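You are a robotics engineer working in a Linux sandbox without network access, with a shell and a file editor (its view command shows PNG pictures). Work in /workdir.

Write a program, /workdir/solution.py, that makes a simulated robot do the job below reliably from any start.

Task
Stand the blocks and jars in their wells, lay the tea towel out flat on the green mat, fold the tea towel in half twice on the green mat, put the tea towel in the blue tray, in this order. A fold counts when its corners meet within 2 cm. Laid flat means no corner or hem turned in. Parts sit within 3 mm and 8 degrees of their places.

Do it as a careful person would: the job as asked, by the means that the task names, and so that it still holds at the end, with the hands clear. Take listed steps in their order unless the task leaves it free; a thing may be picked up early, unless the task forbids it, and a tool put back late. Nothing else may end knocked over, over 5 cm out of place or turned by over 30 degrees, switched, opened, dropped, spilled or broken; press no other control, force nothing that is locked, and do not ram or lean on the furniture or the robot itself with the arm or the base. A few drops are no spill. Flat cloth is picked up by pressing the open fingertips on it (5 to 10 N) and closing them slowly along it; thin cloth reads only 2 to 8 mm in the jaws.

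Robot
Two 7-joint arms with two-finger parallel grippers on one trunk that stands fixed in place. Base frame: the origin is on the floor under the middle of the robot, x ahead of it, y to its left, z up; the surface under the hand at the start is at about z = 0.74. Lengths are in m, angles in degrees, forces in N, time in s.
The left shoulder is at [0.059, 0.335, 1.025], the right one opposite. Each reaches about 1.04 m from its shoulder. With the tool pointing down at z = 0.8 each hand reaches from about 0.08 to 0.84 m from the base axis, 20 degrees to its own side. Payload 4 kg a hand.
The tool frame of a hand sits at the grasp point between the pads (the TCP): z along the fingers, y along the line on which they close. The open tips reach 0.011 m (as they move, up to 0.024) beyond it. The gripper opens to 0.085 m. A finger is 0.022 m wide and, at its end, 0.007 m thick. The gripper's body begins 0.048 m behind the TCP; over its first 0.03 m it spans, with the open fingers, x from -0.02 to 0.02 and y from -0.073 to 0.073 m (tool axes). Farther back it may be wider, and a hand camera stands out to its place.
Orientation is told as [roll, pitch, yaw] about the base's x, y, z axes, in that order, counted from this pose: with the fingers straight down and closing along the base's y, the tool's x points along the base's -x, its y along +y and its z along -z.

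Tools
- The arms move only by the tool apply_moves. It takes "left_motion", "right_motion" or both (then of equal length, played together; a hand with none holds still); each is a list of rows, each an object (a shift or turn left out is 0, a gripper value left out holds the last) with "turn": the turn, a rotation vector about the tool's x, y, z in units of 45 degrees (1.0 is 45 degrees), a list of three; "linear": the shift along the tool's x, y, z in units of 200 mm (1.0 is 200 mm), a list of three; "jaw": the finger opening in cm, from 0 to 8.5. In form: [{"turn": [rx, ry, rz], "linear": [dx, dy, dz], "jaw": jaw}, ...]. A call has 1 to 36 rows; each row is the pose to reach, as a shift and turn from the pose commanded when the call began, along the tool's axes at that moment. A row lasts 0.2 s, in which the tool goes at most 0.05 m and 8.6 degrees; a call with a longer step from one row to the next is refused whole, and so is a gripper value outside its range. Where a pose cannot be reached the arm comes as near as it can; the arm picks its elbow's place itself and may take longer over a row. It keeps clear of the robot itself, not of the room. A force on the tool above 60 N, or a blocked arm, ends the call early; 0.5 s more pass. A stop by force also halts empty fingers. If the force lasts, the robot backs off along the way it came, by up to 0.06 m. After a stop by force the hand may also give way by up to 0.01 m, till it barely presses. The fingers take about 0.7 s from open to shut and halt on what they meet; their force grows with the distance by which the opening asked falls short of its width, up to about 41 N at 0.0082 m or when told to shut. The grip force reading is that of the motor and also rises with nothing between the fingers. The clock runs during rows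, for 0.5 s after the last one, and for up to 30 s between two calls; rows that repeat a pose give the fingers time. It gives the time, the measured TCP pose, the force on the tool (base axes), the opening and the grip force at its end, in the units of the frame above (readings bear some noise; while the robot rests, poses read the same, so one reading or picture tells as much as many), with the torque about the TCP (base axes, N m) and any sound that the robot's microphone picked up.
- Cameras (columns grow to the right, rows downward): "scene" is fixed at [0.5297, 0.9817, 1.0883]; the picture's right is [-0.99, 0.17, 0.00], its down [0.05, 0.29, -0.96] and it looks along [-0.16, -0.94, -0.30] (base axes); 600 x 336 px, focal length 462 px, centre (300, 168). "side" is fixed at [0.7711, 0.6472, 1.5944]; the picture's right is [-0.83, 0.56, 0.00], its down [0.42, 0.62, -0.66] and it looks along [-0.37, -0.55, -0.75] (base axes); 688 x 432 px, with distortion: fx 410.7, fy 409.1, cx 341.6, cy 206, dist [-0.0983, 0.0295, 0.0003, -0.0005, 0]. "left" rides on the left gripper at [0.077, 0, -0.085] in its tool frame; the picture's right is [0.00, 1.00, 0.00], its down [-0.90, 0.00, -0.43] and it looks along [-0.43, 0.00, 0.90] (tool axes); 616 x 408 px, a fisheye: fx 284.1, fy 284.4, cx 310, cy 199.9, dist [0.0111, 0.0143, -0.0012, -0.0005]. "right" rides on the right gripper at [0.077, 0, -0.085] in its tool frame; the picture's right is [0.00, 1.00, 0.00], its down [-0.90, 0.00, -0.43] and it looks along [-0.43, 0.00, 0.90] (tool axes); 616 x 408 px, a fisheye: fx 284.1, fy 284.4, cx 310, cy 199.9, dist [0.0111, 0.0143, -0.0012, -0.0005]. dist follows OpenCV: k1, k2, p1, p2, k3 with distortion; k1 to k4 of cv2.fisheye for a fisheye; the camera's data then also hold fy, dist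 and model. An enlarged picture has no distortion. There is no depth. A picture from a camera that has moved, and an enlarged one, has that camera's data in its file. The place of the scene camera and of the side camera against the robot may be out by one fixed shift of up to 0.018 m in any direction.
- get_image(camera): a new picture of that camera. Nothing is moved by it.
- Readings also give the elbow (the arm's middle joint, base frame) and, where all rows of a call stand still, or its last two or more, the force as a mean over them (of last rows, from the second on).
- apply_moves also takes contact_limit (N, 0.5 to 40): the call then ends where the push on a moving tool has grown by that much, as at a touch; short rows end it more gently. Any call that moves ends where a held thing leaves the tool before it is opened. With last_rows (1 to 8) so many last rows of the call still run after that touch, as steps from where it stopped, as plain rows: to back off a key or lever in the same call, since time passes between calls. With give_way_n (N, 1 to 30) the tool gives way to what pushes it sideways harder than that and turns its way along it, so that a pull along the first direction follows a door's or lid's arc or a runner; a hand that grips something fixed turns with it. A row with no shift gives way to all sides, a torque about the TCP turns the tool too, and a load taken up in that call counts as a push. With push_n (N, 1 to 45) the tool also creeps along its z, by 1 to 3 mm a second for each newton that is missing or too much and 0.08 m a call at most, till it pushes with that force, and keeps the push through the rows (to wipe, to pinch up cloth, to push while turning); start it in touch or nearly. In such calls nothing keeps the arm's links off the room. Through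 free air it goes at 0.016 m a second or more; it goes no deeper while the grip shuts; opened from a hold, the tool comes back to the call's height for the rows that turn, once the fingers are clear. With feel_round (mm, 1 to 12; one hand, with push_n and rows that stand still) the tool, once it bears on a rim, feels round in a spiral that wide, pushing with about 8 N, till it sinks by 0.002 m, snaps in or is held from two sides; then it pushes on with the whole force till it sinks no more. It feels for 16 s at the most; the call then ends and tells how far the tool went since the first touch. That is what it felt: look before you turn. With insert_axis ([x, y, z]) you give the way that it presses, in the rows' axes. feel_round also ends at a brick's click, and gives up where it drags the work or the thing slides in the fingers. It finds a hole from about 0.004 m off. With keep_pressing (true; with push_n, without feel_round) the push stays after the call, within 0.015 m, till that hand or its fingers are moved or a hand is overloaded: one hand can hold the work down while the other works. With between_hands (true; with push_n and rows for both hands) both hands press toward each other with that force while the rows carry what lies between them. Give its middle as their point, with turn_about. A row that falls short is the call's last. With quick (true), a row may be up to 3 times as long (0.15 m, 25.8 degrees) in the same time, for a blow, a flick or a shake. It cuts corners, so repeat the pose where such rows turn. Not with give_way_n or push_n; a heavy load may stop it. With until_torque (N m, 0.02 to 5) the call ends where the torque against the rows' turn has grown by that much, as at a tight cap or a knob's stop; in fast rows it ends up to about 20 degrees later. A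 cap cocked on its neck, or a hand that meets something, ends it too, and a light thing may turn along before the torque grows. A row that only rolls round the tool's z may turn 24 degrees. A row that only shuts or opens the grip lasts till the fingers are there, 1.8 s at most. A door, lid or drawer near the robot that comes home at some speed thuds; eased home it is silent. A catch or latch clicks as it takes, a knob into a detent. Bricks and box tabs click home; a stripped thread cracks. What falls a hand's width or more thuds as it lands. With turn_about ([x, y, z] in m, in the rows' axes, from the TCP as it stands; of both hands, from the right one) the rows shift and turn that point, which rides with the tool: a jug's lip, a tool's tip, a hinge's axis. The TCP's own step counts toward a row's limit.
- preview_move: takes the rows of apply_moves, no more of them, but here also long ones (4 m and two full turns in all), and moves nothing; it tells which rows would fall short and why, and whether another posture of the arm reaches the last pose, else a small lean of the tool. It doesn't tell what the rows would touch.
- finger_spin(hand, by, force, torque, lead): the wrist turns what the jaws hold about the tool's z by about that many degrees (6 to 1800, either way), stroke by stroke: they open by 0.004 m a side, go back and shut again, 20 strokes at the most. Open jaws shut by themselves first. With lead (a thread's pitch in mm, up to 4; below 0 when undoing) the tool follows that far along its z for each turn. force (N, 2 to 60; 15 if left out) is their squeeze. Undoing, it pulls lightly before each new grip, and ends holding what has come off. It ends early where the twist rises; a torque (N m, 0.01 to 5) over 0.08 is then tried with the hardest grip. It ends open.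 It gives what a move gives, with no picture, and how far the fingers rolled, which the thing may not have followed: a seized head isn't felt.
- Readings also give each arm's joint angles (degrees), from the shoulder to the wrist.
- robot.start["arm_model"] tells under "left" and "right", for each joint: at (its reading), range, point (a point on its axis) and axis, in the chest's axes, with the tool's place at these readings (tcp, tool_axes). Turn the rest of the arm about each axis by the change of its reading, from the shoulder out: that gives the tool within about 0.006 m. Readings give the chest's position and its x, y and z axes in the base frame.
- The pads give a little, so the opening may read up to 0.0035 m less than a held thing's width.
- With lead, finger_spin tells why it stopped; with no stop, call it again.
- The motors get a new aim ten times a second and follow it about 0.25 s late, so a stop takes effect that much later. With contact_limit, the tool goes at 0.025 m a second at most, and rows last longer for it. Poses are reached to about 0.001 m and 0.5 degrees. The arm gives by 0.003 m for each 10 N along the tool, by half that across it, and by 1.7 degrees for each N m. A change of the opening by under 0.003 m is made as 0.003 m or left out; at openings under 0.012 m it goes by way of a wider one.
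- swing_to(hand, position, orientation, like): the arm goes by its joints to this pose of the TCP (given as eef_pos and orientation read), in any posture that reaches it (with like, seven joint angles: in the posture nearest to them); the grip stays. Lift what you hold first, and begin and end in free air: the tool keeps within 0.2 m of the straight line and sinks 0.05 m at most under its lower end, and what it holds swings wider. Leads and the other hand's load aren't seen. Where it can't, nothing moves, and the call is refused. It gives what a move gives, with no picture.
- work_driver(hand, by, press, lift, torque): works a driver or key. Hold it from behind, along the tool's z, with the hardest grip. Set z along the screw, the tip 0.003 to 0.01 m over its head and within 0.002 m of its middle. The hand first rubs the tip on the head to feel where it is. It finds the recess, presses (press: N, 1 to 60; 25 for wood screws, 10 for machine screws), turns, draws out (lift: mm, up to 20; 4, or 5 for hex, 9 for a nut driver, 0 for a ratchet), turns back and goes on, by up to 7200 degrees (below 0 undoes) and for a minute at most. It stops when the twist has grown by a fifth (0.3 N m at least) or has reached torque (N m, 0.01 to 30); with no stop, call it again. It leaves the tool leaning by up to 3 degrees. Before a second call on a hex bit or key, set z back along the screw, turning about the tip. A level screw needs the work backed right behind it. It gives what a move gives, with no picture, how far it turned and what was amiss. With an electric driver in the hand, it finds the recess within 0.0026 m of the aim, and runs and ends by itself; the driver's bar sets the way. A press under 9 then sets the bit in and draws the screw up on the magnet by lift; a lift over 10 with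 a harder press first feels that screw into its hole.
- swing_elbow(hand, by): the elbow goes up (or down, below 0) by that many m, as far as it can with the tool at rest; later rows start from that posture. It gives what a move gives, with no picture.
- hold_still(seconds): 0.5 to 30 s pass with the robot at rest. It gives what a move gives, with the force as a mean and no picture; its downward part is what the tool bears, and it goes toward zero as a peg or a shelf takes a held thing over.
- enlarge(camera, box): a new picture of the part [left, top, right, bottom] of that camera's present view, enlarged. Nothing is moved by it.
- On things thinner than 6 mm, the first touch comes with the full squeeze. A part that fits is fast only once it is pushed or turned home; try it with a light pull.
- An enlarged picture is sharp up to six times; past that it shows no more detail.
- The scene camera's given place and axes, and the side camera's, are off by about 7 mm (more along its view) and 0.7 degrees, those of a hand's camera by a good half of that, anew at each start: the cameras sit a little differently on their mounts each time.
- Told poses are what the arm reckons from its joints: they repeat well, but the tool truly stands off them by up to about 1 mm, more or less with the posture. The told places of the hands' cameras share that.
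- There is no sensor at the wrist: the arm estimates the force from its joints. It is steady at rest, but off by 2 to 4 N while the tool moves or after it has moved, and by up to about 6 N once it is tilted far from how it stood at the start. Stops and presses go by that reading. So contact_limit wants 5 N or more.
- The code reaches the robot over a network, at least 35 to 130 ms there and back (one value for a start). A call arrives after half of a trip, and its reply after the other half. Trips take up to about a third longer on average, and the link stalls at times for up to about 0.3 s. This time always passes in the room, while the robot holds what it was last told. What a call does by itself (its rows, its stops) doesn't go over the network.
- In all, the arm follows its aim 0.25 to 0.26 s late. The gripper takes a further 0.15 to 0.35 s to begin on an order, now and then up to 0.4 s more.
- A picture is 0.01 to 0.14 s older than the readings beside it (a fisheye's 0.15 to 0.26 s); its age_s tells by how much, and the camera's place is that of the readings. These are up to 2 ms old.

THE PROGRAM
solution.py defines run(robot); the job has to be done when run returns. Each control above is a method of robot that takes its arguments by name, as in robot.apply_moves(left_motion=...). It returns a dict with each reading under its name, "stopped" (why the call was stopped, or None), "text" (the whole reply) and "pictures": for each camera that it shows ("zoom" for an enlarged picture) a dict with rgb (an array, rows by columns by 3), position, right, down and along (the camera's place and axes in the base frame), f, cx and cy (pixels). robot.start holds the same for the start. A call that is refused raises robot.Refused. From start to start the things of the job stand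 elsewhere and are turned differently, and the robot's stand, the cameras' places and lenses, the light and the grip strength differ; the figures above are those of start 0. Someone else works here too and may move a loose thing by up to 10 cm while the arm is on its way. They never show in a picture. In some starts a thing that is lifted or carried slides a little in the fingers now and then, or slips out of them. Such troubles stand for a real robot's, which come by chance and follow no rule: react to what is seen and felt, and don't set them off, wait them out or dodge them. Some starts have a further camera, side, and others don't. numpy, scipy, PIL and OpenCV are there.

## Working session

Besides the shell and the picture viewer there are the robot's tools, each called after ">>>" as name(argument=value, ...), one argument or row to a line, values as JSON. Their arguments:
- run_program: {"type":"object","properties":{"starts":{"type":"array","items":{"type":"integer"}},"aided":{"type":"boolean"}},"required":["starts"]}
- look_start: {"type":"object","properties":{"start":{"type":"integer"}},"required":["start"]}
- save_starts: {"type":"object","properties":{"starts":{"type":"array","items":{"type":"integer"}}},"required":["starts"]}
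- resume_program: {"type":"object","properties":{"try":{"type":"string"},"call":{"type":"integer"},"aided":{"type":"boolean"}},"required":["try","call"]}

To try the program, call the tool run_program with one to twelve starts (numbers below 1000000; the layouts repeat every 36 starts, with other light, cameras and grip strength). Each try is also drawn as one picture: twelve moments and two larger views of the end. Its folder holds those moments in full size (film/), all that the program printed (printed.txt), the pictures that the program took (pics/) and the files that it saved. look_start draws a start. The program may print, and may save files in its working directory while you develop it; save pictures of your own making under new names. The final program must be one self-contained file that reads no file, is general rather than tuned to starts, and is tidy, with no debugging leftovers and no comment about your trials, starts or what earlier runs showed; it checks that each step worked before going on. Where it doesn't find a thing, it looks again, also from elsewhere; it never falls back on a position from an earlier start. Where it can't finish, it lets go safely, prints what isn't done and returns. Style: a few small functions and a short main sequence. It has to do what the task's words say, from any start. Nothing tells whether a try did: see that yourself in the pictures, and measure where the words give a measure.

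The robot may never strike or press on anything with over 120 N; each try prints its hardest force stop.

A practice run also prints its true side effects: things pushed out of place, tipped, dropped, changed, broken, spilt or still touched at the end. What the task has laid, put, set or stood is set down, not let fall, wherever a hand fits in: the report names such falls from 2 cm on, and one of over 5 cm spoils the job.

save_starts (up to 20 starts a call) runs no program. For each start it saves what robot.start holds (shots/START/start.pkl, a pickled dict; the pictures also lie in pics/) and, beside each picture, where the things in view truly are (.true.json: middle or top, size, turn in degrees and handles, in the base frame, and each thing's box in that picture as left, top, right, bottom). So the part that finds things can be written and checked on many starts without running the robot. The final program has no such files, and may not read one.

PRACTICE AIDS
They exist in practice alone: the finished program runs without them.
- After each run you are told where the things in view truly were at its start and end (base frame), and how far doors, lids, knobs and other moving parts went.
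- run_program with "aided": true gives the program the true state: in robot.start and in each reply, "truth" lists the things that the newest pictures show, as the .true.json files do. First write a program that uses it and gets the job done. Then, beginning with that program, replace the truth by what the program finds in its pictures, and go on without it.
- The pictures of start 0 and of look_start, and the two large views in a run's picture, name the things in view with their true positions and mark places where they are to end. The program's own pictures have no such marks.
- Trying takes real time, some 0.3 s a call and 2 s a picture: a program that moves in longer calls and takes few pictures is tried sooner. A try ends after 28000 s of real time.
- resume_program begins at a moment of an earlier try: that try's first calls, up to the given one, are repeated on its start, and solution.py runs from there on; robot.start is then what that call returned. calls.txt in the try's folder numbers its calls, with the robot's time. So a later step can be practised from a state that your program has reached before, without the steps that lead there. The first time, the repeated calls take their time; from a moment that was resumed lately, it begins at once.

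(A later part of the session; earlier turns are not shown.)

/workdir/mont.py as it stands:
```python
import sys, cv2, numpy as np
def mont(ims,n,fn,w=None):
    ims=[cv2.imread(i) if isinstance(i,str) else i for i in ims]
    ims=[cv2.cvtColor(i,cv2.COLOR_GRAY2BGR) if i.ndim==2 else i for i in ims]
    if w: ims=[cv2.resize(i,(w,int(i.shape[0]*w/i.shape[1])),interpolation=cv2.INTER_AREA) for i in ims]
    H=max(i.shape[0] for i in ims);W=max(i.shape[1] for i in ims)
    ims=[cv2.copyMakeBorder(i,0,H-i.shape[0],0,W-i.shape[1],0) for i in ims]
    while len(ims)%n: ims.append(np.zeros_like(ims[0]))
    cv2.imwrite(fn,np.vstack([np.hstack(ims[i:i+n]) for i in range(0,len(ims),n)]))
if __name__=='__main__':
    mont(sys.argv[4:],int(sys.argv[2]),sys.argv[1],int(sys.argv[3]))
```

View /workdir/v/m.png

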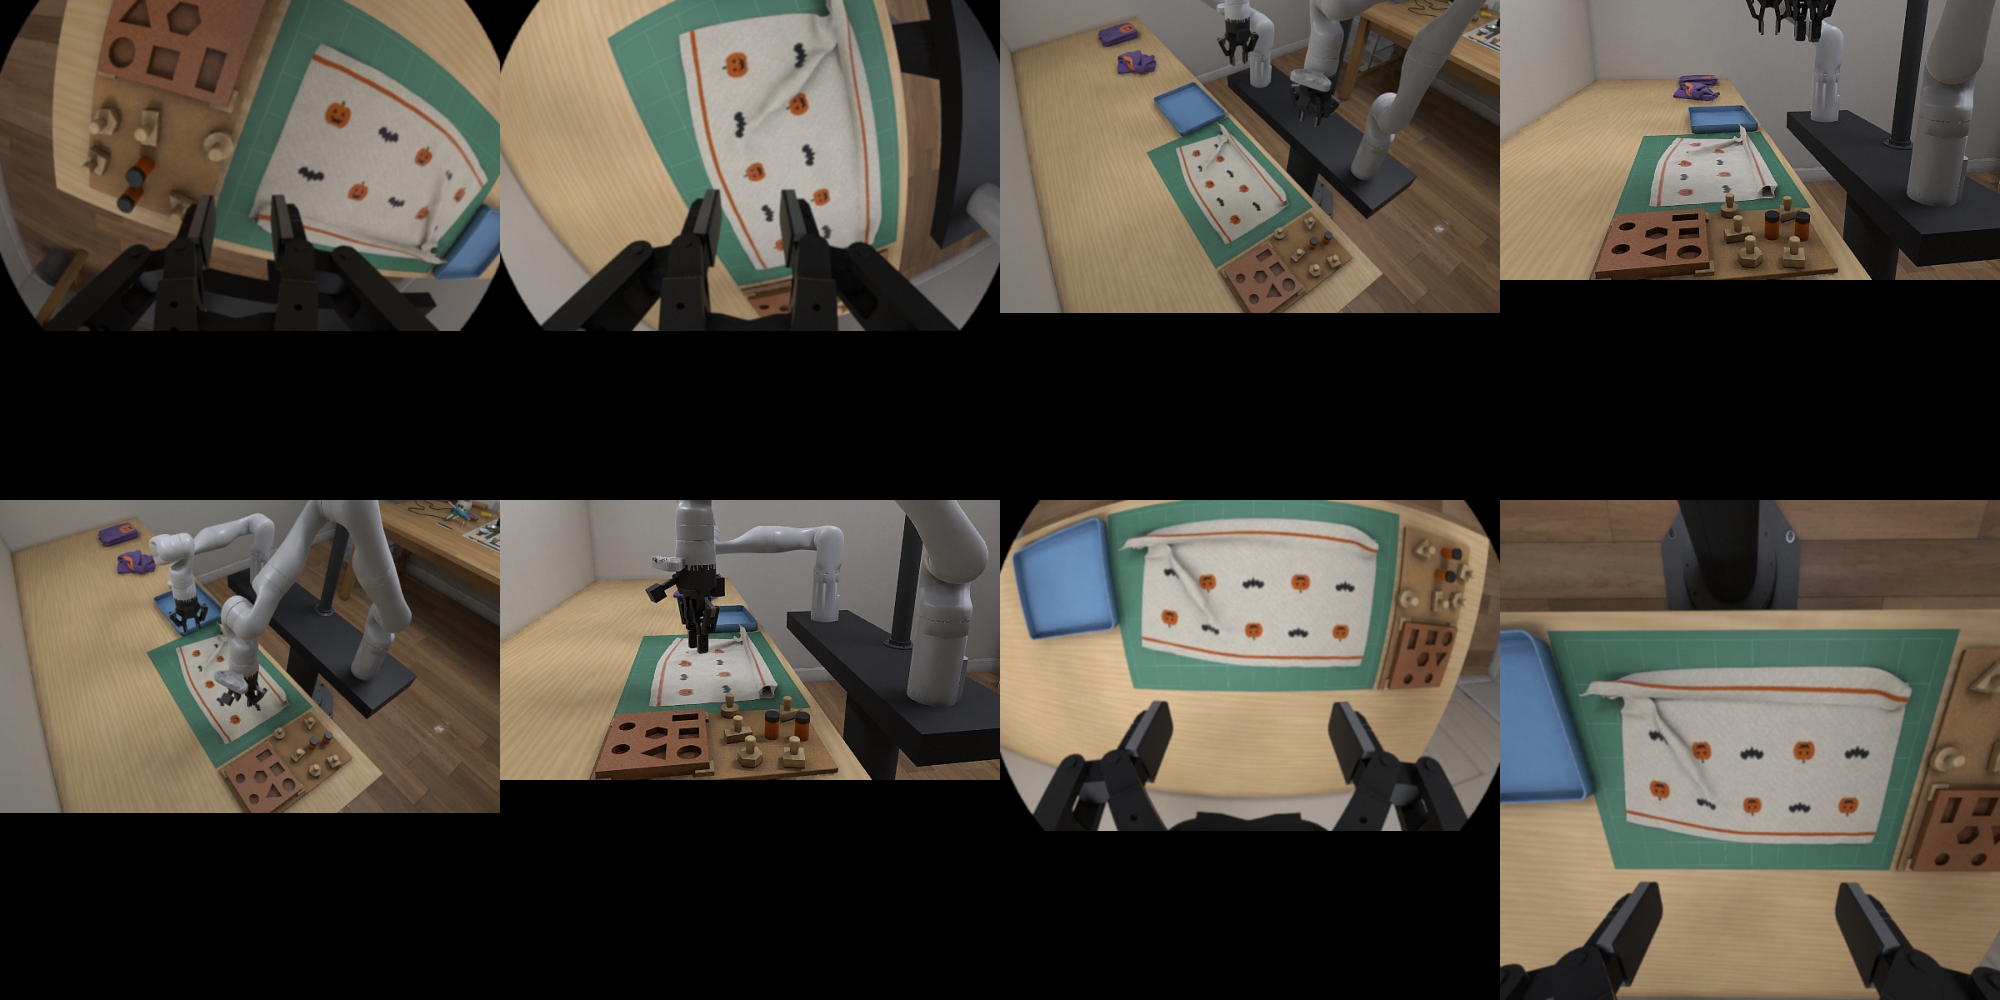

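```bash
cd /workdir; cat > src/core.py <<'E'
"""Seat the printing blocks and ink jars, then flatten the tea towel, fold it twice and put it in the tray."""
from dataclasses import dataclass, field, replace

import cv2
import numpy as np
from scipy import ndimage
from scipy.optimize import least_squares
from scipy.spatial.transform import Rotation

HANDS = ("left", "right")
SHOULDER = {"left": np.array([0.06, 0.33, 1.025]), "right": np.array([0.06, -0.33, 1.025])}
UPPER_ARM, FOREARM, HAND_LENGTH = 0.4208, 0.3143, 0.3095
FINGERS_DOWN = np.diag([-1.0, 1.0, -1.0])
UP = np.array([0.0, 0.0, 1.0])
TABLE_Z = 0.74
WIDE = 0.085


class Trouble(Exception):
    """A step did not work out."""


# ---------------------------------------------------------------- geometry

def unit(v):
    return np.asarray(v, float) / max(np.linalg.norm(v), 1e-12)


def heading(v):
    return float(np.degrees(np.arctan2(v[1], v[0])))


def direction(degrees):
    return np.array([np.cos(np.radians(degrees)), np.sin(np.radians(degrees))])


def left_of(v):
    return np.array([-v[1], v[0]])


def at(xy, z):
    return np.array([xy[0], xy[1], z])


def wrap(angle, period=360.0):
    return (angle + period / 2) % period - period / 2


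def turn(rotation_vector):
    return Rotation.from_rotvec(rotation_vector).as_matrix()


def about_z(degrees):
    return turn(UP * np.radians(degrees))


def leaning(lean):
    """The turn that swings the downward direction toward `lean` (x, y), by its length in degrees."""
    return turn(np.radians([lean[1], -lean[0], 0.0]))


def lean_of(downward):
    return unit(downward[:2]) * np.degrees(np.arccos(np.clip(-unit(downward)[2], -1, 1)))


# ---------------------------------------------------------------- the arms

@dataclass
class Pose:
    """A tool pose. The yaw is not wrapped, so a move between two poses winds the wrist the intended way."""
    pos: np.ndarray
    yaw: float
    lean: np.ndarray = field(default_factory=lambda: np.zeros(2))
    jaw: float = None

    @property
    def axes(self):
        return leaning(self.lean) @ about_z(self.yaw) @ FINGERS_DOWN

    def moved(self, shift, **changes):
        return replace(self, pos=self.pos + shift, **changes)

    def toward(self, other, share):
        return Pose(self.pos + (other.pos - self.pos) * share, self.yaw + (other.yaw - self.yaw) * share,
                    self.lean + (other.lean - self.lean) * share, other.jaw)


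def pose_from(pos, axes, near_yaw):
    lean = lean_of(axes[:, 2])
    yaw = heading((leaning(lean).T @ axes @ FINGERS_DOWN)[:, 0])
    return Pose(np.array(pos, float), near_yaw + wrap(yaw - near_yaw), lean)


def easy_yaw(hand, pos, yaw, period=180.0, near=None):
    """Of the yaws equal to `yaw` modulo `period`, one well inside the wrist's range (the nearest to `near`)."""
    middle = heading(np.asarray(pos)[:2] - SHOULDER[hand][:2]) - 180
    options = middle + wrap(yaw - middle, period) + period * np.arange(-6, 7)
    options = options[np.abs(options - middle) <= max(150, period / 2)]
    return float(options[np.argmin(np.abs(options - (middle if near is None else near)))])


def arm_margin(hand, pose):
    """How far, roughly in degrees, the elbow and wrist stay from their stops; below 0 the pose is out of reach."""
    to_wrist = pose.pos - HAND_LENGTH * pose.axes[:, 2] - SHOULDER[hand]
    span = np.linalg.norm(to_wrist)
    along = np.clip((span ** 2 + UPPER_ARM ** 2 - FOREARM ** 2) / (2 * span), -UPPER_ARM, UPPER_ARM)
    raised = unit(UP - (UP @ unit(to_wrist)) * unit(to_wrist))
    elbow = unit(to_wrist) * along + raised * np.sqrt(UPPER_ARM ** 2 - along ** 2)
    wrist_bend = np.degrees(np.arccos(np.clip(unit(to_wrist - elbow) @ pose.axes[:, 2], -1, 1)))
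    return min((0.722 - span) * 400, (span - 0.26) * 400, 112 - wrist_bend)


def reachable(hand, pose):
    """The pose, with the fingers leaning away from the shoulder as far as its reach needs."""
    outward = unit((pose.pos - SHOULDER[hand])[:2])
    options = [replace(pose, lean=pose.lean + outward * extra) for extra in range(0, 62, 2)]
    return next((p for p in options if arm_margin(hand, p) >= 0), pose)


class Arms:
    """The robot with its latest readings, driven by poses in the base frame."""

    def __init__(self, robot):
        self.robot = robot
        self.reading = robot.start
        self.yaw = {hand: 0.0 for hand in HANDS}

    def pose(self, hand):
        axes = Rotation.from_euler("xyz", self.reading[hand + "_orientation"], degrees=True).as_matrix()
        return pose_from(self.reading[hand + "_eef_pos"], axes @ FINGERS_DOWN, self.yaw[hand])

    def width(self, hand):
        return self.reading[hand + "_width"]

    def force(self, hand):
        return np.array(self.reading[hand + "_ft_force"])

    def rest(self, seconds=0.5):
        self.reading = self.robot.hold_still(seconds=seconds)

    def play(self, paths, **options):
        """Runs one call of rows through the given poses; tells why it was stopped, if it was."""
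        motions = {}
        for hand, path in paths.items():
            start = self.pose(hand)
            motions[hand + "_motion"] = [self.row(start, pose) for pose in path]
        self.reading = self.robot.apply_moves(**motions, **options)
        for hand, path in paths.items():
            self.yaw[hand] = min(path, key=lambda pose: np.linalg.norm(pose.axes - self.pose(hand).axes)).yaw
        return self.reading["stopped"]

    @staticmethod
    def row(start, pose):
        row = {"linear": (start.axes.T @ (pose.pos - start.pos) / 0.2).tolist(),
               "turn": (Rotation.from_matrix(start.axes.T @ pose.axes).as_rotvec() / (np.pi / 4)).tolist()}
        if pose.jaw is not None:
            row["jaw"] = float(np.clip(pose.jaw, 0, WIDE) * 100)
        return row

    def move(self, goals, step=0.045, **options):
        """Takes each hand through its poses in step with the other; tells why it was stopped, if it was."""
        legs = {hand: [self.pose(hand)] + (goal if isinstance(goal, list) else [goal]) for hand, goal in goals.items()}
        paths = {hand: [] for hand in legs}
        for i in range(1, max(map(len, legs.values()))):
            ends = {hand: (leg[min(i, len(leg)) - 1], leg[min(i, len(leg) - 1)]) for hand, leg in legs.items()}
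            count = max(self.rows_between(a, b, step) for a, b in ends.values())
            for hand, (a, b) in ends.items():
                paths[hand] += [a.toward(b, (k + 1) / count) for k in range(count)]
        total = len(next(iter(paths.values())))
        size = int(np.ceil(total / np.ceil(total / 36)))
        for first in range(0, total, size):
            part = {hand: path[first:first + size] for hand, path in paths.items()}
            stopped = self.play(part, **options)
            if stopped:
                return stopped
            if any(self.rows_between(self.pose(hand), path[-1], 0.012, 4.0) > 1 for hand, path in part.items()):
                return "fell short"
        return None

    @staticmethod
    def rows_between(a, b, step, degrees=8.2):
        angle = np.hypot(b.yaw - a.yaw, np.linalg.norm(b.lean - a.lean))
        stretch = 1 + 0.3 * np.sin(np.radians(max(np.linalg.norm(a.lean), np.linalg.norm(b.lean)) / 2))
        return max(1, int(np.ceil(np.linalg.norm(b.pos - a.pos) / step)), int(np.ceil(angle * stretch / degrees)))

    def go(self, goals, **options):
        """A move that has to arrive."""
        stopped = self.move(goals, **options)
        if stopped:
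            raise Trouble(f"the arm did not arrive ({stopped})")

    def set_jaws(self, widths):
        self.play({hand: [replace(self.pose(hand), jaw=width)] * 2 for hand, width in widths.items()})
E
cat > src/dev.py <<'E'

# ======== dev only
import time, pickle, os, sys
def log(*a):
    with open('log.txt','a') as f: print(*[np.round(x,4).tolist() if isinstance(x,np.ndarray) else (round(x,4) if isinstance(x,float) else x) for x in a], file=f)
class Spy:
    def __init__(s, robot): s._r=robot; s.start=robot.start; s.Refused=robot.Refused; s.n=0
    def __getattr__(s, name):
        def f(**kw):
            t=time.time(); s.n+=1
            try: out=getattr(s._r,name)(**kw)
            except s.Refused as e:
                log('#',s.n,name,'REFUSED',e); raise
            extra=[l[:150] for l in out['text'].split('\n') if 'short' in l or 'sound' in l or 'felt' in l]
            hs=[h for h in HANDS if h+'_motion' in kw]
            st=' | '.join('%s %s %s F%s w%.4f g%.0f'%(h[0],out[h+'_eef_pos'],out[h+'_orientation'],out[h+'_ft_force'],out[h+'_width'],out[h+'_grip_force']) for h in hs).replace(', ',' ')
            log('#',s.n,name if name!='apply_moves' else 'mv','%.0fs'%(time.time()-t),out.get('time_s') or '',st,(out.get('stopped') or '')[:70],extra or '')
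            s.last=out
            return out
        return f
def start_arms(robot):
    a=Arms(Spy(robot))
    if 'left_eef_pos' not in robot.start or robot.start['time_s']>0:
        a.rest()
        for h,s in (('left',-1),('right',1)):
            az=heading(a.pose(h).pos[:2]-SHOULDER[h][:2]); a.yaw[h]=az-180+s*(-1)*0+ (a.reading[h+'_joint angles'][6]*s)
    return a
def truth_towel(a, cam='side'):
    o=a.robot.get_image(camera=cam)
    t=[t for t in o['truth'] if t['name']=='tea towel'][0]
    log('TOWEL',t['own_corners'],t['lies_open'],t['top_z']); return np.array(t['own_corners'])
E
cat > src/x.py <<'E'
def xpinch(a, w=0.05, push=7, steps=(0.66,0.33,0), **hands):
    """hands: h=(mid xy, direction in which the TCP travels, share)"""
    P={}
    for h,(mid,d,share) in hands.items():
        P[h]=(reachable(h,Pose(at(mid,0.762),easy_yaw(h,mid,heading(d)+90),jaw=w)),at(d,0)*share)
    a.go({h:[p.moved(UP*0.09),p.moved(UP*0.008)] for h,(p,_) in P.items()})
    a.go({h:p for h,(p,_) in P.items()},step=0.005)
    a.play({h:[replace(a.pose(h),jaw=w)]+[a.pose(h).moved(d*w/2*(1-j),jaw=w*j) for j in steps] for h,(p,d) in P.items()},push_n=push)
    return {h:a.pose(h).axes.T@d for h,(p,d) in P.items()}
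def xspread(a,S,w=0.05,push=4):
    a.play({h:[a.pose(h)]+[a.pose(h).moved(-(a.pose(h).axes@d)*w/2*j,jaw=w*j) for j in (0.33,0.66,1)] for h,d in S.items()},push_n=push)
def xlift(a,dz,hands=HANDS):
    a.go({h:reachable(h,a.pose(h).moved(UP*dz)) for h in hands})
def xcarry(a,pts,heads,step=0.03):
    """pts: mid points, heads: heading of right->left"""
    l,r=a.pose('left'),a.pose('right'); half=np.linalg.norm(l.pos-r.pos)/2; h0=heading(l.pos-r.pos)
    a.go({h:[reachable(h,Pose(np.array(p)+s*half*at(direction(heads),0),q.yaw+wrap(heads-h0))) for p in pts] for h,q,s in (('left',l,1),('right',r,-1))},step=step)
def xsurvey(a,mx,my):
    a.go({'left':replace(a.pose('left'),pos=np.array([mx-.12,my+.35,1.0]),lean=np.zeros(2)),'right':reachable('right',Pose(np.array([mx,my,1.03]),-180,jaw=WIDE))})
    c=truth_towel(a,'right'); a.robot.enlarge(camera='right',box=[110,0,510,290]); return c
E
cat > src/e1.py <<'E'
def run(robot):
    a=start_arms(robot); log(a.yaw,a.pose('left'),a.pose('right'))
    c = truth_towel(a)[:,:2]; mx,my=0.503,0.07
    e=unit(c[2]-c[3]); n=left_of(e)
    S=xpinch(a,left=(c[2]-0.031*e+0.011*n,-e,1),right=(c[3]+0.031*e+0.011*n,e,1))
    a.robot.get_image(camera='left');a.robot.get_image(camera='right')
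    a.go({h:a.pose(h).moved([-.03,0,.08]) for h in HANDS})
    xcarry(a,[[mx-.1,my,1.08],[mx-.19,my,1.07]],90)
    truth_towel(a); a.robot.get_image(camera='scene')
    xcarry(a,[[mx-.17,my,1.04],[mx+.09,my,0.80],[mx+.14,my,0.768]],90)
    truth_towel(a); a.robot.get_image(camera='scene')
    xspread(a,S); xlift(a,0.1)
    xsurvey(a,mx,my)
E
cat src/core.py src/dev.py src/x.py src/e1.py > solution.py
cat > last.sh <<'E'
cd /workdir; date; R=${R:-$(ls -d runs/* | tail -1)}; echo $R; cat $R/log.txt | grep -v "get_image\|enlarge" | cut -c1-260; python3 mont.py v/m.png ${2:-4} ${3:-500} $(ls $R/pics/*.png | tail -n $1 )
E
```

```text
(no output)
```

>>> resume_program(
  try="runs/007_start0",
  call=47,
  aided=true,
)

```text
start 0: the program ran to its end; ended at 116 s after 19 calls; force stops 0; side effects: none; picture: runs/009_start0/film.png
truly, at the start (base frame, m): round printing block middle [0.477, 0.361, 0.769], turned 76.0 degrees; square printing block middle [0.401, 0.518, 0.769], turned 77.0 degrees; oblong printing block middle [0.473, 0.445, 0.769], turned -82.0 degrees; three-sided printing block middle [0.382, 0.391, 0.769], turned -40.0 degrees; six-sided printing block middle [0.463, 0.507, 0.769], turned -78.0 degrees; ink jar middle [0.418, 0.445, 0.77], turned -90.0 degrees; ink jar middle [0.371, 0.456, 0.77], turned -80.0 degrees; tea towel middle [0.538, 0.082, 0.761], its own corners [[0.566, -0.049, 0.741], [0.603, 0.098, 0.741], [0.464, 0.17, 0.741], [0.493, 0.039, 0.741]], 24% lying open; green mat top [0.503, 0.07, 0.74], turned -90.0 degrees; linen tray top [0.437, -0.334, 0.744], turned -88.0 degrees; printing set board middle [0.513, 0.445, 0.748], turned -90.0 degrees; printing block holder middle [0.598, 0.445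, 0.758], turned -90.0 degrees
truly, at the end (base frame, m): round printing block middle [0.477, 0.361, 0.769], turned 76.0 degrees; square printing block middle [0.401, 0.518, 0.769], turned 77.0 degrees; oblong printing block middle [0.473, 0.445, 0.769], turned -82.0 degrees; three-sided printing block middle [0.382, 0.391, 0.769], turned -40.0 degrees; six-sided printing block middle [0.463, 0.507, 0.769], turned -78.0 degrees; ink jar middle [0.418, 0.445, 0.77], turned -90.0 degrees; ink jar middle [0.371, 0.456, 0.77], turned -80.0 degrees; tea towel middle [0.495, 0.068, 0.742], its own corners [[0.354, -0.165, 0.75], [0.346, 0.284, 0.753], [0.65, 0.281, 0.741], [0.658, -0.141, 0.743]], 96% lying open; green mat top [0.503, 0.07, 0.74], turned -90.0 degrees; linen tray top [0.437, -0.335, 0.744], turned -88.0 degrees; printing set board middle [0.513, 0.445, 0.748], turned -90.0 degrees; printing block holder middle [0.598, 0.445, 0.758], turned -90.0 degrees
```

```bash
cd /workdir; bash last.sh 8
```

```text
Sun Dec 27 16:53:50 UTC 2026
runs/009_start0
# 1 hold_still 1s 89.8   
{'left': -140.31149855709032, 'right': 0.7064694230031989} Pose(pos=array([0.3837, 0.4197, 1.0005]), yaw=-135.40034906735679, lean=array([0.355026  , 0.20965775]), jaw=None) Pose(pos=array([0.5037, 0.0696, 1.0591]), yaw=-0.4000000000000057, lean=array([-0.0999
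TOWEL [[0.396, -0.153, 0.783], [0.403, 0.286, 0.747], [0.626, 0.29, 0.741], [0.584, -0.151, 0.745]] 0.79 0.783
# 3 mv 9s 95.8 l [0.6121 0.2598 0.7692] [-0.1 -0.3 174.4] F[-0.1 -1.3 0.8] w0.0505 g0 | r [0.5765 -0.1202 0.7707] [0.2 0.0 174.8] F[-0.5 -0.7 -0.6] w0.0500 g0  
# 4 mv 3s 96.8 l [0.6118 0.2595 0.7627] [-0.1 0.3 174.4] F[0.6 -2.0 2.5] w0.0508 g0 | r [0.5769 -0.1184 0.7628] [0.1 0.1 174.3] F[-0.7 0.1 3.9] w0.0500 g0  
# 5 mv 13s 100.0 l [0.6119 0.2348 0.7652] [0.0 0.6 174.7] F[0.2 0.5 9.5] w0.0032 g4 | r [0.5802 -0.0938 0.7658] [-0.3 0.2 174.3] F[-2.2 0.3 9.6] w0.0027 g8  
# 8 mv 4s 101.8 l [0.5803 0.2353 0.8385] [0.0 0.3 174.7] F[-1.8 -2.2 -0.4] w0.0025 g40 | r [0.5487 -0.0937 0.84] [-0.1 -0.1 174.4] F[-1.5 0.7 0.6] w0.0027 g8  
# 9 mv 18s 105.4 l [0.3135 0.2357 1.0704] [0.1 -0.1 -179.8] F[-0.2 -2.0 0.3] w0.0025 g41 | r [0.3125 -0.0951 1.0698] [0.1 0.1 179.9] F[-0.3 1.2 -0.7] w0.0027 g8  
TOWEL [[0.309, -0.155, 0.793], [0.285, 0.278, 0.789], [0.322, 0.24, 1.032], [0.324, -0.106, 1.032]] 0.2 1.061
# 12 mv 19s 109.6 l [0.6437 0.2349 0.7681] [0.2 -0.2 -179.8] F[-0.2 -0.7 1.4] w0.0025 g41 | r [0.6438 -0.0952 0.7676] [0.1 -0.1 179.9] F[-1.9 1.1 1.7] w0.0027 g9  
TOWEL [[0.354, -0.166, 0.749], [0.349, 0.284, 0.754], [0.653, 0.248, 0.741], [0.654, -0.112, 0.741]] 0.92 0.76
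# 15 mv 5s 111.4 l [0.6428 0.2602 0.7671] [0.2 0.0 -179.9] F[-1.0 -1.7 -0.8] w0.0500 g0 | r [0.6437 -0.1204 0.7668] [0.1 0.1 -179.9] F[-1.9 1.3 -0.4] w0.0500 g0  
# 16 mv 2s 112.7 l [0.6424 0.2597 0.8673] [0.1 0.0 -179.9] F[0.6 -0.3 -0.3] w0.0500 g0 | r [0.6435 -0.1203 0.8673] [0.1 0.2 -179.9] F[-0.8 0.7 -1.4] w0.0500 g0  
# 17 mv 4s 115.7 l [0.3831 0.4189 1.0001] [0.1 -0.1 -179.9] F[-1.9 -0.7 -0.5] w0.0500 g0 | r [0.5035 0.0692 1.0303] [0.0 -0.1 179.9] F[-1.1 1.0 1.7] w0.0848 g0  
TOWEL [[0.354, -0.165, 0.75], [0.346, 0.284, 0.753], [0.65, 0.281, 0.741], [0.658, -0.141, 0.743]] 0.96 0.754
```

View /workdir/v/m.png

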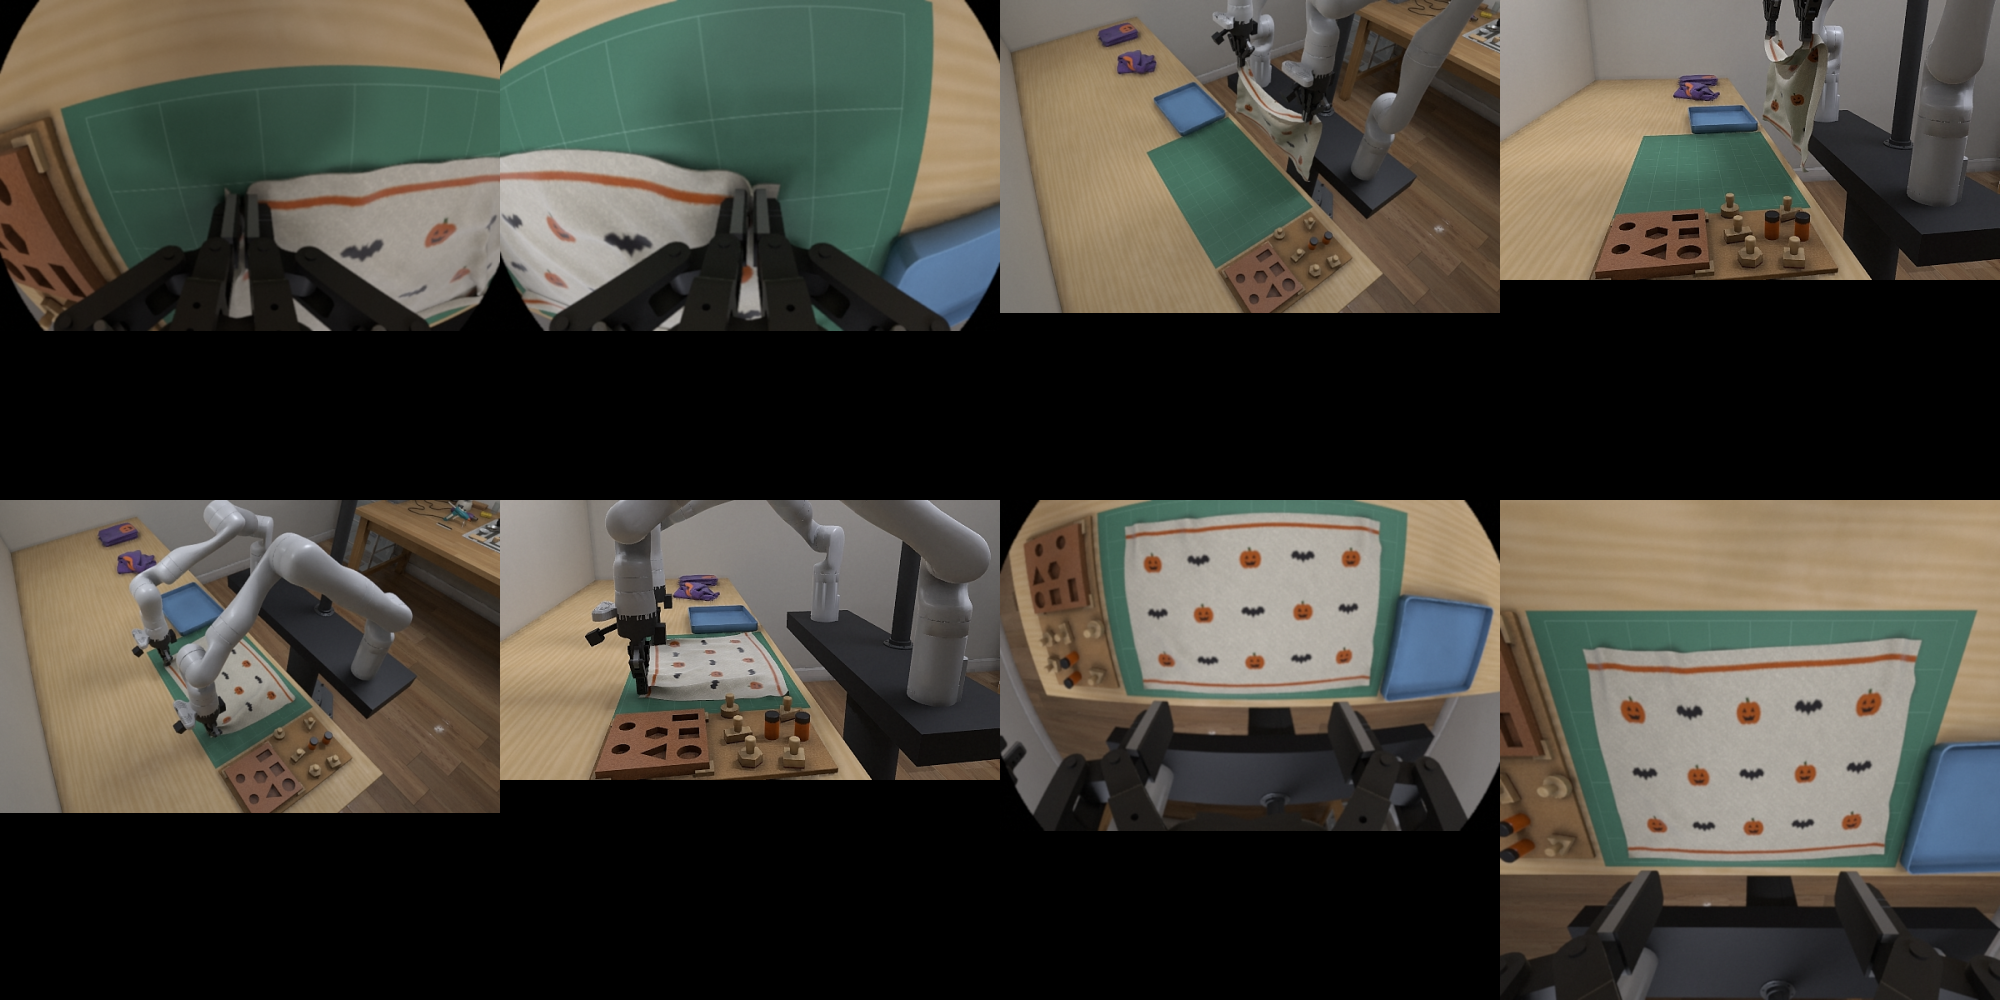

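```bash
cd /workdir; cat > src/e1.py <<'E'
def run(robot):
    a=start_arms(robot)
    c = truth_towel(a)[:,:2]; mx,my=0.503,0.07
    far,near=(c[2]+c[3])/2,(c[0]+c[1])/2
    e=unit(far-near); n=left_of(e)
    a.go({'right':replace(a.pose('right'),pos=np.array([0.38,-0.1,0.95]))})
    S=xpinch(a,left=(far-0.015*e,n,0),right=(near+0.015*e,n,0))
    a.robot.get_image(camera='scene')
    l,r=a.pose('left'),a.pose('right'); m=(l.pos+r.pos)/2
    xcarry(a,[m+[0,0,.1],[mx-.01,my+0.1,0.99],[mx-.01,my+0.15,0.99]],0)
    truth_towel(a); a.robot.get_image(camera='scene')
    xcarry(a,[[mx-.01,my+0.14,0.96],[mx-.01,my-0.05,0.79],[mx-.01,my-0.09,0.769]],0,step=0.025)
    truth_towel(a); a.robot.get_image(camera='scene')
    a.set_jaws({h:0.03 for h in HANDS}); xlift(a,0.1)
    a.go({'left':replace(a.pose('left'),pos=np.array([mx-.12,my+.35,1.0]),lean=np.zeros(2))})
    xsurvey(a,mx,my); a.robot.get_image(camera='scene')
E
cat src/core.py src/dev.py src/x.py src/e1.py > solution.py; tail -1 runs/009_start0/calls.txt
```

```text
66 116.0 s enlarge
```

>>> resume_program(
  try="runs/009_start0",
  call=66,
  aided=true,
)

```text
start 0: the program ran to its end; ended at 151 s after 20 calls; force stops 0; side effects: none; picture: runs/010_start0/film.png
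truly, at the start (base frame, m): round printing block middle [0.477, 0.361, 0.769], turned 76.0 degrees; square printing block middle [0.401, 0.518, 0.769], turned 77.0 degrees; oblong printing block middle [0.473, 0.445, 0.769], turned -82.0 degrees; three-sided printing block middle [0.382, 0.391, 0.769], turned -40.0 degrees; six-sided printing block middle [0.463, 0.507, 0.769], turned -78.0 degrees; ink jar middle [0.418, 0.445, 0.77], turned -90.0 degrees; ink jar middle [0.371, 0.456, 0.77], turned -80.0 degrees; tea towel middle [0.538, 0.082, 0.761], its own corners [[0.566, -0.049, 0.741], [0.603, 0.098, 0.741], [0.464, 0.17, 0.741], [0.493, 0.039, 0.741]], 24% lying open; green mat top [0.503, 0.07, 0.74], turned -90.0 degrees; linen tray top [0.437, -0.334, 0.744], turned -88.0 degrees; printing set board middle [0.513, 0.445, 0.748], turned -90.0 degrees; printing block holder middle [0.598, 0.445, 0.758], turned -90.0 degrees
truly, at the end (base frame, m): round printing block middle [0.477, 0.361, 0.769], turned 76.0 degrees; square printing block middle [0.401, 0.518, 0.769], turned 77.0 degrees; oblong printing block middle [0.473, 0.445, 0.769], turned -82.0 degrees; three-sided printing block middle [0.382, 0.391, 0.769], turned -40.0 degrees; six-sided printing block middle [0.463, 0.507, 0.769], turned -78.0 degrees; ink jar middle [0.418, 0.445, 0.77], turned -90.0 degrees; ink jar middle [0.371, 0.456, 0.77], turned -80.0 degrees; tea towel middle [0.481, 0.078, 0.744], its own corners [[0.335, 0.123, 0.741], [0.321, 0.185, 0.752], [0.629, 0.202, 0.741], [0.639, 0.136, 0.741]], 51% lying open; green mat top [0.503, 0.07, 0.74], turned -90.0 degrees; linen tray top [0.437, -0.335, 0.744], turned -88.0 degrees; printing set board middle [0.513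, 0.445, 0.748], turned -90.0 degrees; printing block holder middle [0.598, 0.445, 0.758], turned -90.0 degrees
```

```bash
cd /workdir; bash last.sh 8
```

```text
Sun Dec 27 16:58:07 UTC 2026
runs/010_start0
# 1 hold_still 1s 117.1   
TOWEL [[0.354, -0.165, 0.75], [0.346, 0.284, 0.753], [0.65, 0.281, 0.741], [0.658, -0.141, 0.743]] 0.96 0.754
# 3 mv 2s 119.2 r [0.3808 -0.1006 0.95] [-0.1 -0.1 179.9] F[-1.4 1.1 1.8] w0.0848 g0  
# 4 mv 6s 123.2 l [0.6396 0.0704 0.7686] [0.1 0.2 -177.7] F[0.1 0.0 0.3] w0.0500 g0 | r [0.3635 0.0612 0.7705] [-0.1 -0.1 -177.8] F[-2.4 0.3 0.4] w0.0500 g0  
# 5 mv 3s 124.5 l [0.6396 0.0693 0.7627] [-0.5 -0.1 -178.2] F[-0.2 0.5 0.2] w0.0500 g0 | r [0.366 0.0598 0.7628] [-0.1 -0.1 -178.3] F[-2.6 1.7 3.3] w0.0500 g1  
# 6 mv 34s 131.3 l [0.642 0.0683 0.7661] [-0.1 0.4 -178.3] F[0.0 0.5 8.2] w0.0025 g13 | r [0.3663 0.0603 0.7656] [-0.1 0.3 -178.2] F[-0.6 1.2 6.7] w0.0020 g34  
# 8 mv 22s 135.8 l [0.6295 0.2214 0.9839] [-0.2 -0.3 -179.5] F[-0.8 -0.3 -2.0] w0.0025 g13 | r [0.3546 0.22 0.9857] [0.2 -0.2 -179.8] F[-0.2 0.1 1.1] w0.0020 g35  
TOWEL [[0.34, 0.197, 0.749], [0.33, 0.234, 0.753], [0.628, 0.218, 0.741], [0.646, 0.211, 0.769]] 0.09 0.976
# 11 mv 24s 140.4 l [0.6288 -0.0193 0.769] [-0.1 0.0 179.9] F[0.4 -0.9 0.4] w0.0025 g13 | r [0.3561 -0.0199 0.7686] [-0.1 0.0 179.7] F[-1.3 0.8 1.5] w0.0020 g35  
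TOWEL [[0.335, 0.123, 0.741], [0.321, 0.184, 0.752], [0.629, 0.202, 0.741], [0.639, 0.136, 0.741]] 0.5 0.76
# 14 mv 3s 142.2 l [0.629 -0.0191 0.7692] [-0.1 0.0 179.9] F[0.7 -1.2 0.4] w0.0305 g0 | r [0.356 -0.0199 0.7687] [-0.1 0.0 179.7] F[-1.4 0.8 0.9] w0.0300 g0  
# 15 mv 2s 144.2 l [0.6292 -0.0198 0.8688] [0.0 -0.3 179.9] F[-1.0 0.2 1.2] w0.0305 g0 | r [0.3563 -0.0196 0.8683] [-0.1 0.0 179.7] F[-1.2 1.5 0.8] w0.0300 g0  
# 16 mv 2s 148.0 l [0.383 0.4203 0.9992] [0.1 0.0 179.9] F[-1.1 0.0 -0.6] w0.0305 g0  
# 17 mv 2s 150.6 l [0.3822 0.4202 1.0002] [0.2 0.0 179.9] F[0.2 -0.5 0.2] w0.0305 g0 | r [0.502 0.0708 1.0306] [0.1 -0.1 -179.9] F[-1.3 0.8 1.2] w0.0848 g0  
TOWEL [[0.335, 0.123, 0.741], [0.321, 0.185, 0.752], [0.629, 0.202, 0.741], [0.639, 0.136, 0.741]] 0.51 0.759
```

View /workdir/v/m.png

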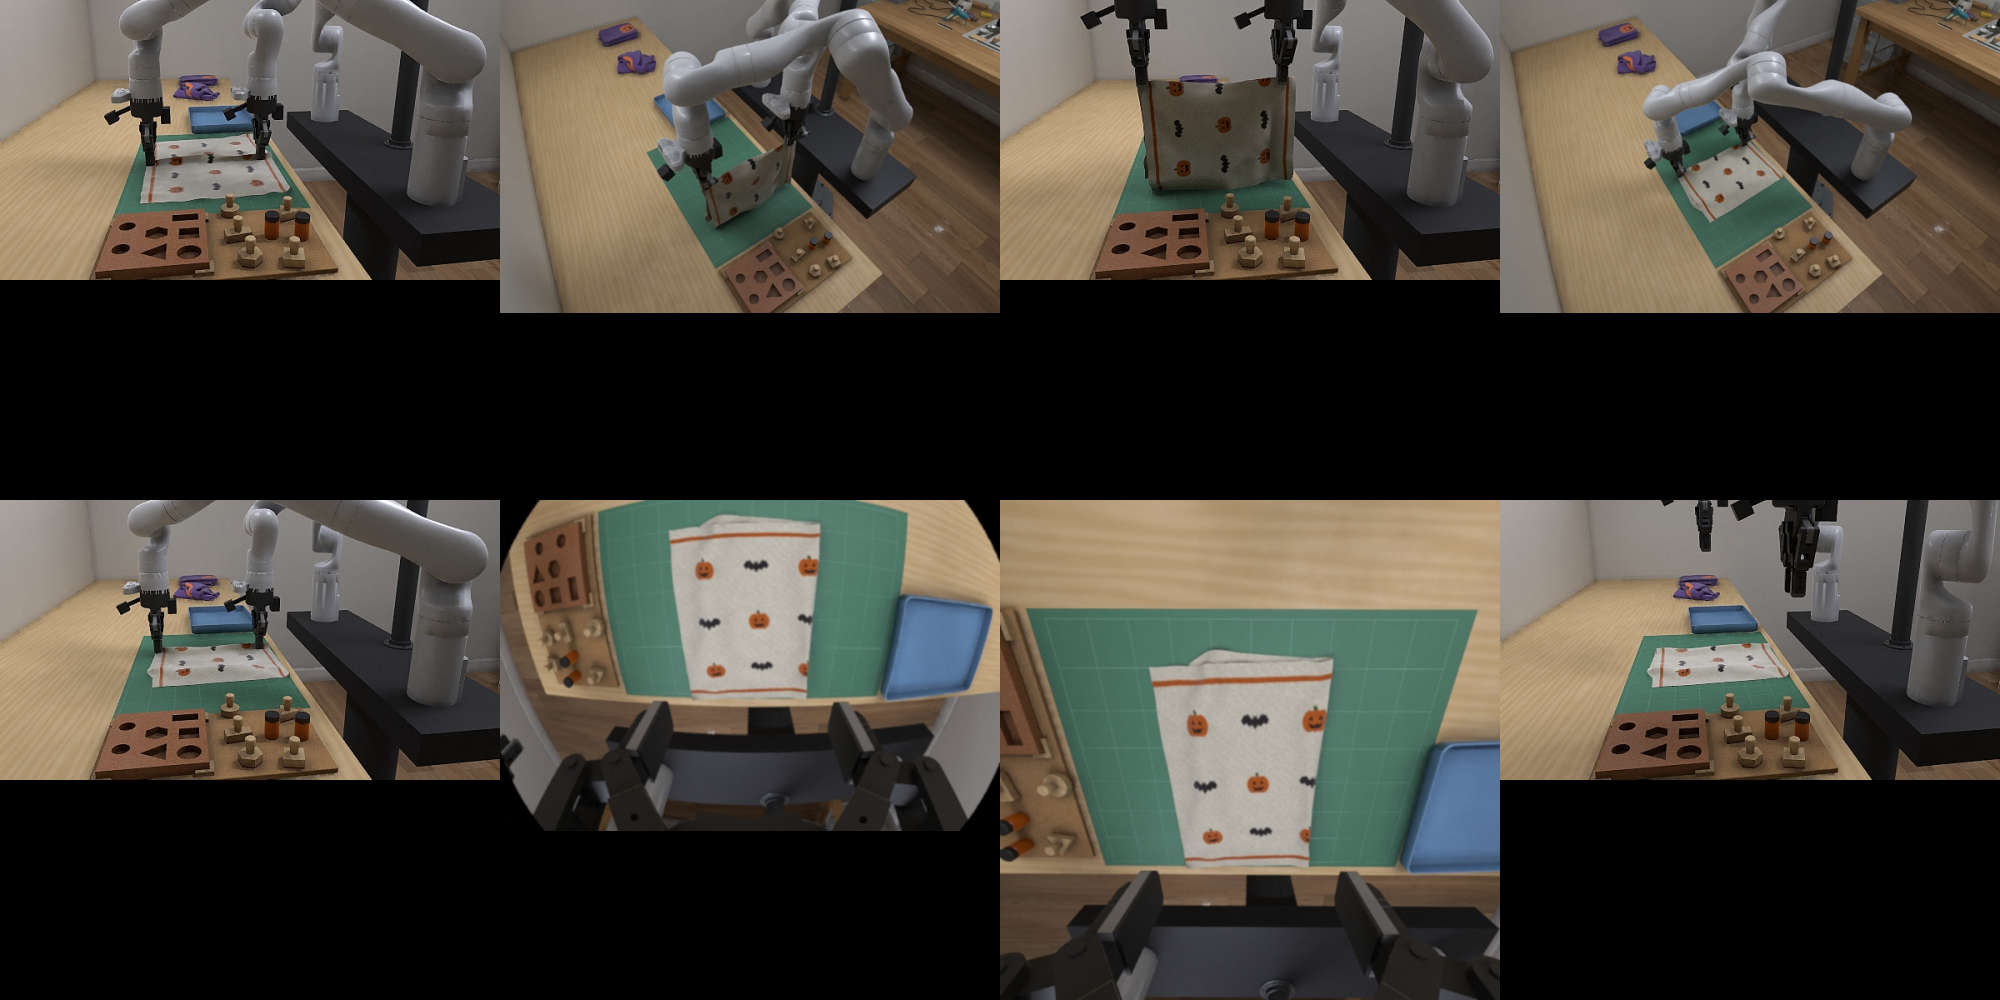

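```bash
cd /workdir; cat > src/e1.py <<'E'
def run(robot):
    a=start_arms(robot)
    mx,my=0.503,0.07
    xcarry(a,[[mx,my+0.15,1.03],[mx,my+0.2,1.03],[mx,my+0.2,1.005]],0)
    truth_towel(a); a.robot.get_image(camera='scene')
    xcarry(a,[[mx,my+0.12,0.96],[mx,my-0.06,0.79],[mx,my-0.11,0.769]],0,step=0.025)
    truth_towel(a)
    a.set_jaws({h:0.03 for h in HANDS}); xlift(a,0.1)
    a.go({'left':replace(a.pose('left'),pos=np.array([mx-.12,my+.35,1.0]),lean=np.zeros(2))})
    c=xsurvey(a,mx,my)[:,:2]
    hem=c.mean(0); e=unit(c[2]+c[3]-c[0]-c[1]); n=left_of(e)
    a.go({'right':replace(a.pose('right'),pos=np.array([mx,my-0.1,0.95]),yaw=-270),'left':replace(a.pose('left'),yaw=-90)})
    S=xpinch(a,w=0.06,left=(hem-0.018*n,e,0),right=(hem-0.205*n,e,0))
    a.robot.get_image(camera='left');a.robot.get_image(camera='right')
    l,r=a.pose('left'),a.pose('right'); m=(l.pos+r.pos)/2
    xcarry(a,[m+[0,0,.19],[mx+.13,my,0.95],[mx+.13,my,0.93]],90)
    truth_towel(a); a.robot.get_image(camera='scene')
    xcarry(a,[[mx+.05,my,0.885],[mx-.05,my,0.79],[mx-.09,my,0.77]],90,step=0.025)
    truth_towel(a)
    a.set_jaws({h:0.03 for h in HANDS}); xlift(a,0.1)
    a.go({'left':replace(a.pose('left'),pos=np.array([mx-.12,my+.35,1.0]),lean=np.zeros(2))})
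    c=xsurvey(a,mx,my)[:,:2]
E
sed -i 's/easy_yaw(h,mid,heading(d)+90)/easy_yaw(h,mid,heading(d)+90,near=a.pose(h).yaw)/' src/x.py
cat src/core.py src/dev.py src/x.py src/e1.py > solution.py; grep -n "135.8" runs/010_start0/calls.txt
```

```text
74:74 135.8 s apply_moves
```

>>> resume_program(
  try="runs/010_start0",
  call=74,
  aided=true,
)

```text
start 0: the program ran to its end; ended at 186 s after 29 calls; force stops 0; side effects: none; picture: runs/011_start0/film.png
truly, at the start (base frame, m): round printing block middle [0.477, 0.361, 0.769], turned 76.0 degrees; square printing block middle [0.401, 0.518, 0.769], turned 77.0 degrees; oblong printing block middle [0.473, 0.445, 0.769], turned -82.0 degrees; three-sided printing block middle [0.382, 0.391, 0.769], turned -40.0 degrees; six-sided printing block middle [0.463, 0.507, 0.769], turned -78.0 degrees; ink jar middle [0.418, 0.445, 0.77], turned -90.0 degrees; ink jar middle [0.371, 0.456, 0.77], turned -80.0 degrees; tea towel middle [0.538, 0.082, 0.761], its own corners [[0.566, -0.049, 0.741], [0.603, 0.098, 0.741], [0.464, 0.17, 0.741], [0.493, 0.039, 0.741]], 24% lying open; green mat top [0.503, 0.07, 0.74], turned -90.0 degrees; linen tray top [0.437, -0.334, 0.744], turned -88.0 degrees; printing set board middle [0.513, 0.445, 0.748], turned -90.0 degrees; printing block holder middle [0.598, 0.445, 0.758], turned -90.0 degrees
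truly, at the end (base frame, m): round printing block middle [0.477, 0.361, 0.769], turned 76.0 degrees; square printing block middle [0.401, 0.518, 0.769], turned 77.0 degrees; oblong printing block middle [0.473, 0.445, 0.769], turned -82.0 degrees; three-sided printing block middle [0.382, 0.391, 0.769], turned -40.0 degrees; six-sided printing block middle [0.463, 0.507, 0.769], turned -78.0 degrees; ink jar middle [0.418, 0.445, 0.77], turned -90.0 degrees; ink jar middle [0.371, 0.456, 0.77], turned -80.0 degrees; tea towel middle [0.471, 0.078, 0.745], its own corners [[0.533, 0.185, 0.747], [0.53, 0.2, 0.741], [0.517, 0.21, 0.744], [0.572, 0.155, 0.741]], 28% lying open; green mat top [0.503, 0.07, 0.74], turned -90.0 degrees; linen tray top [0.437, -0.335, 0.744], turned -88.0 degrees; printing set board middle [0.513, 0.445, 0.748], turned -90.0 degrees; printing block holder middle [0.598, 0.445, 0.758], turned -90.0 degrees
```

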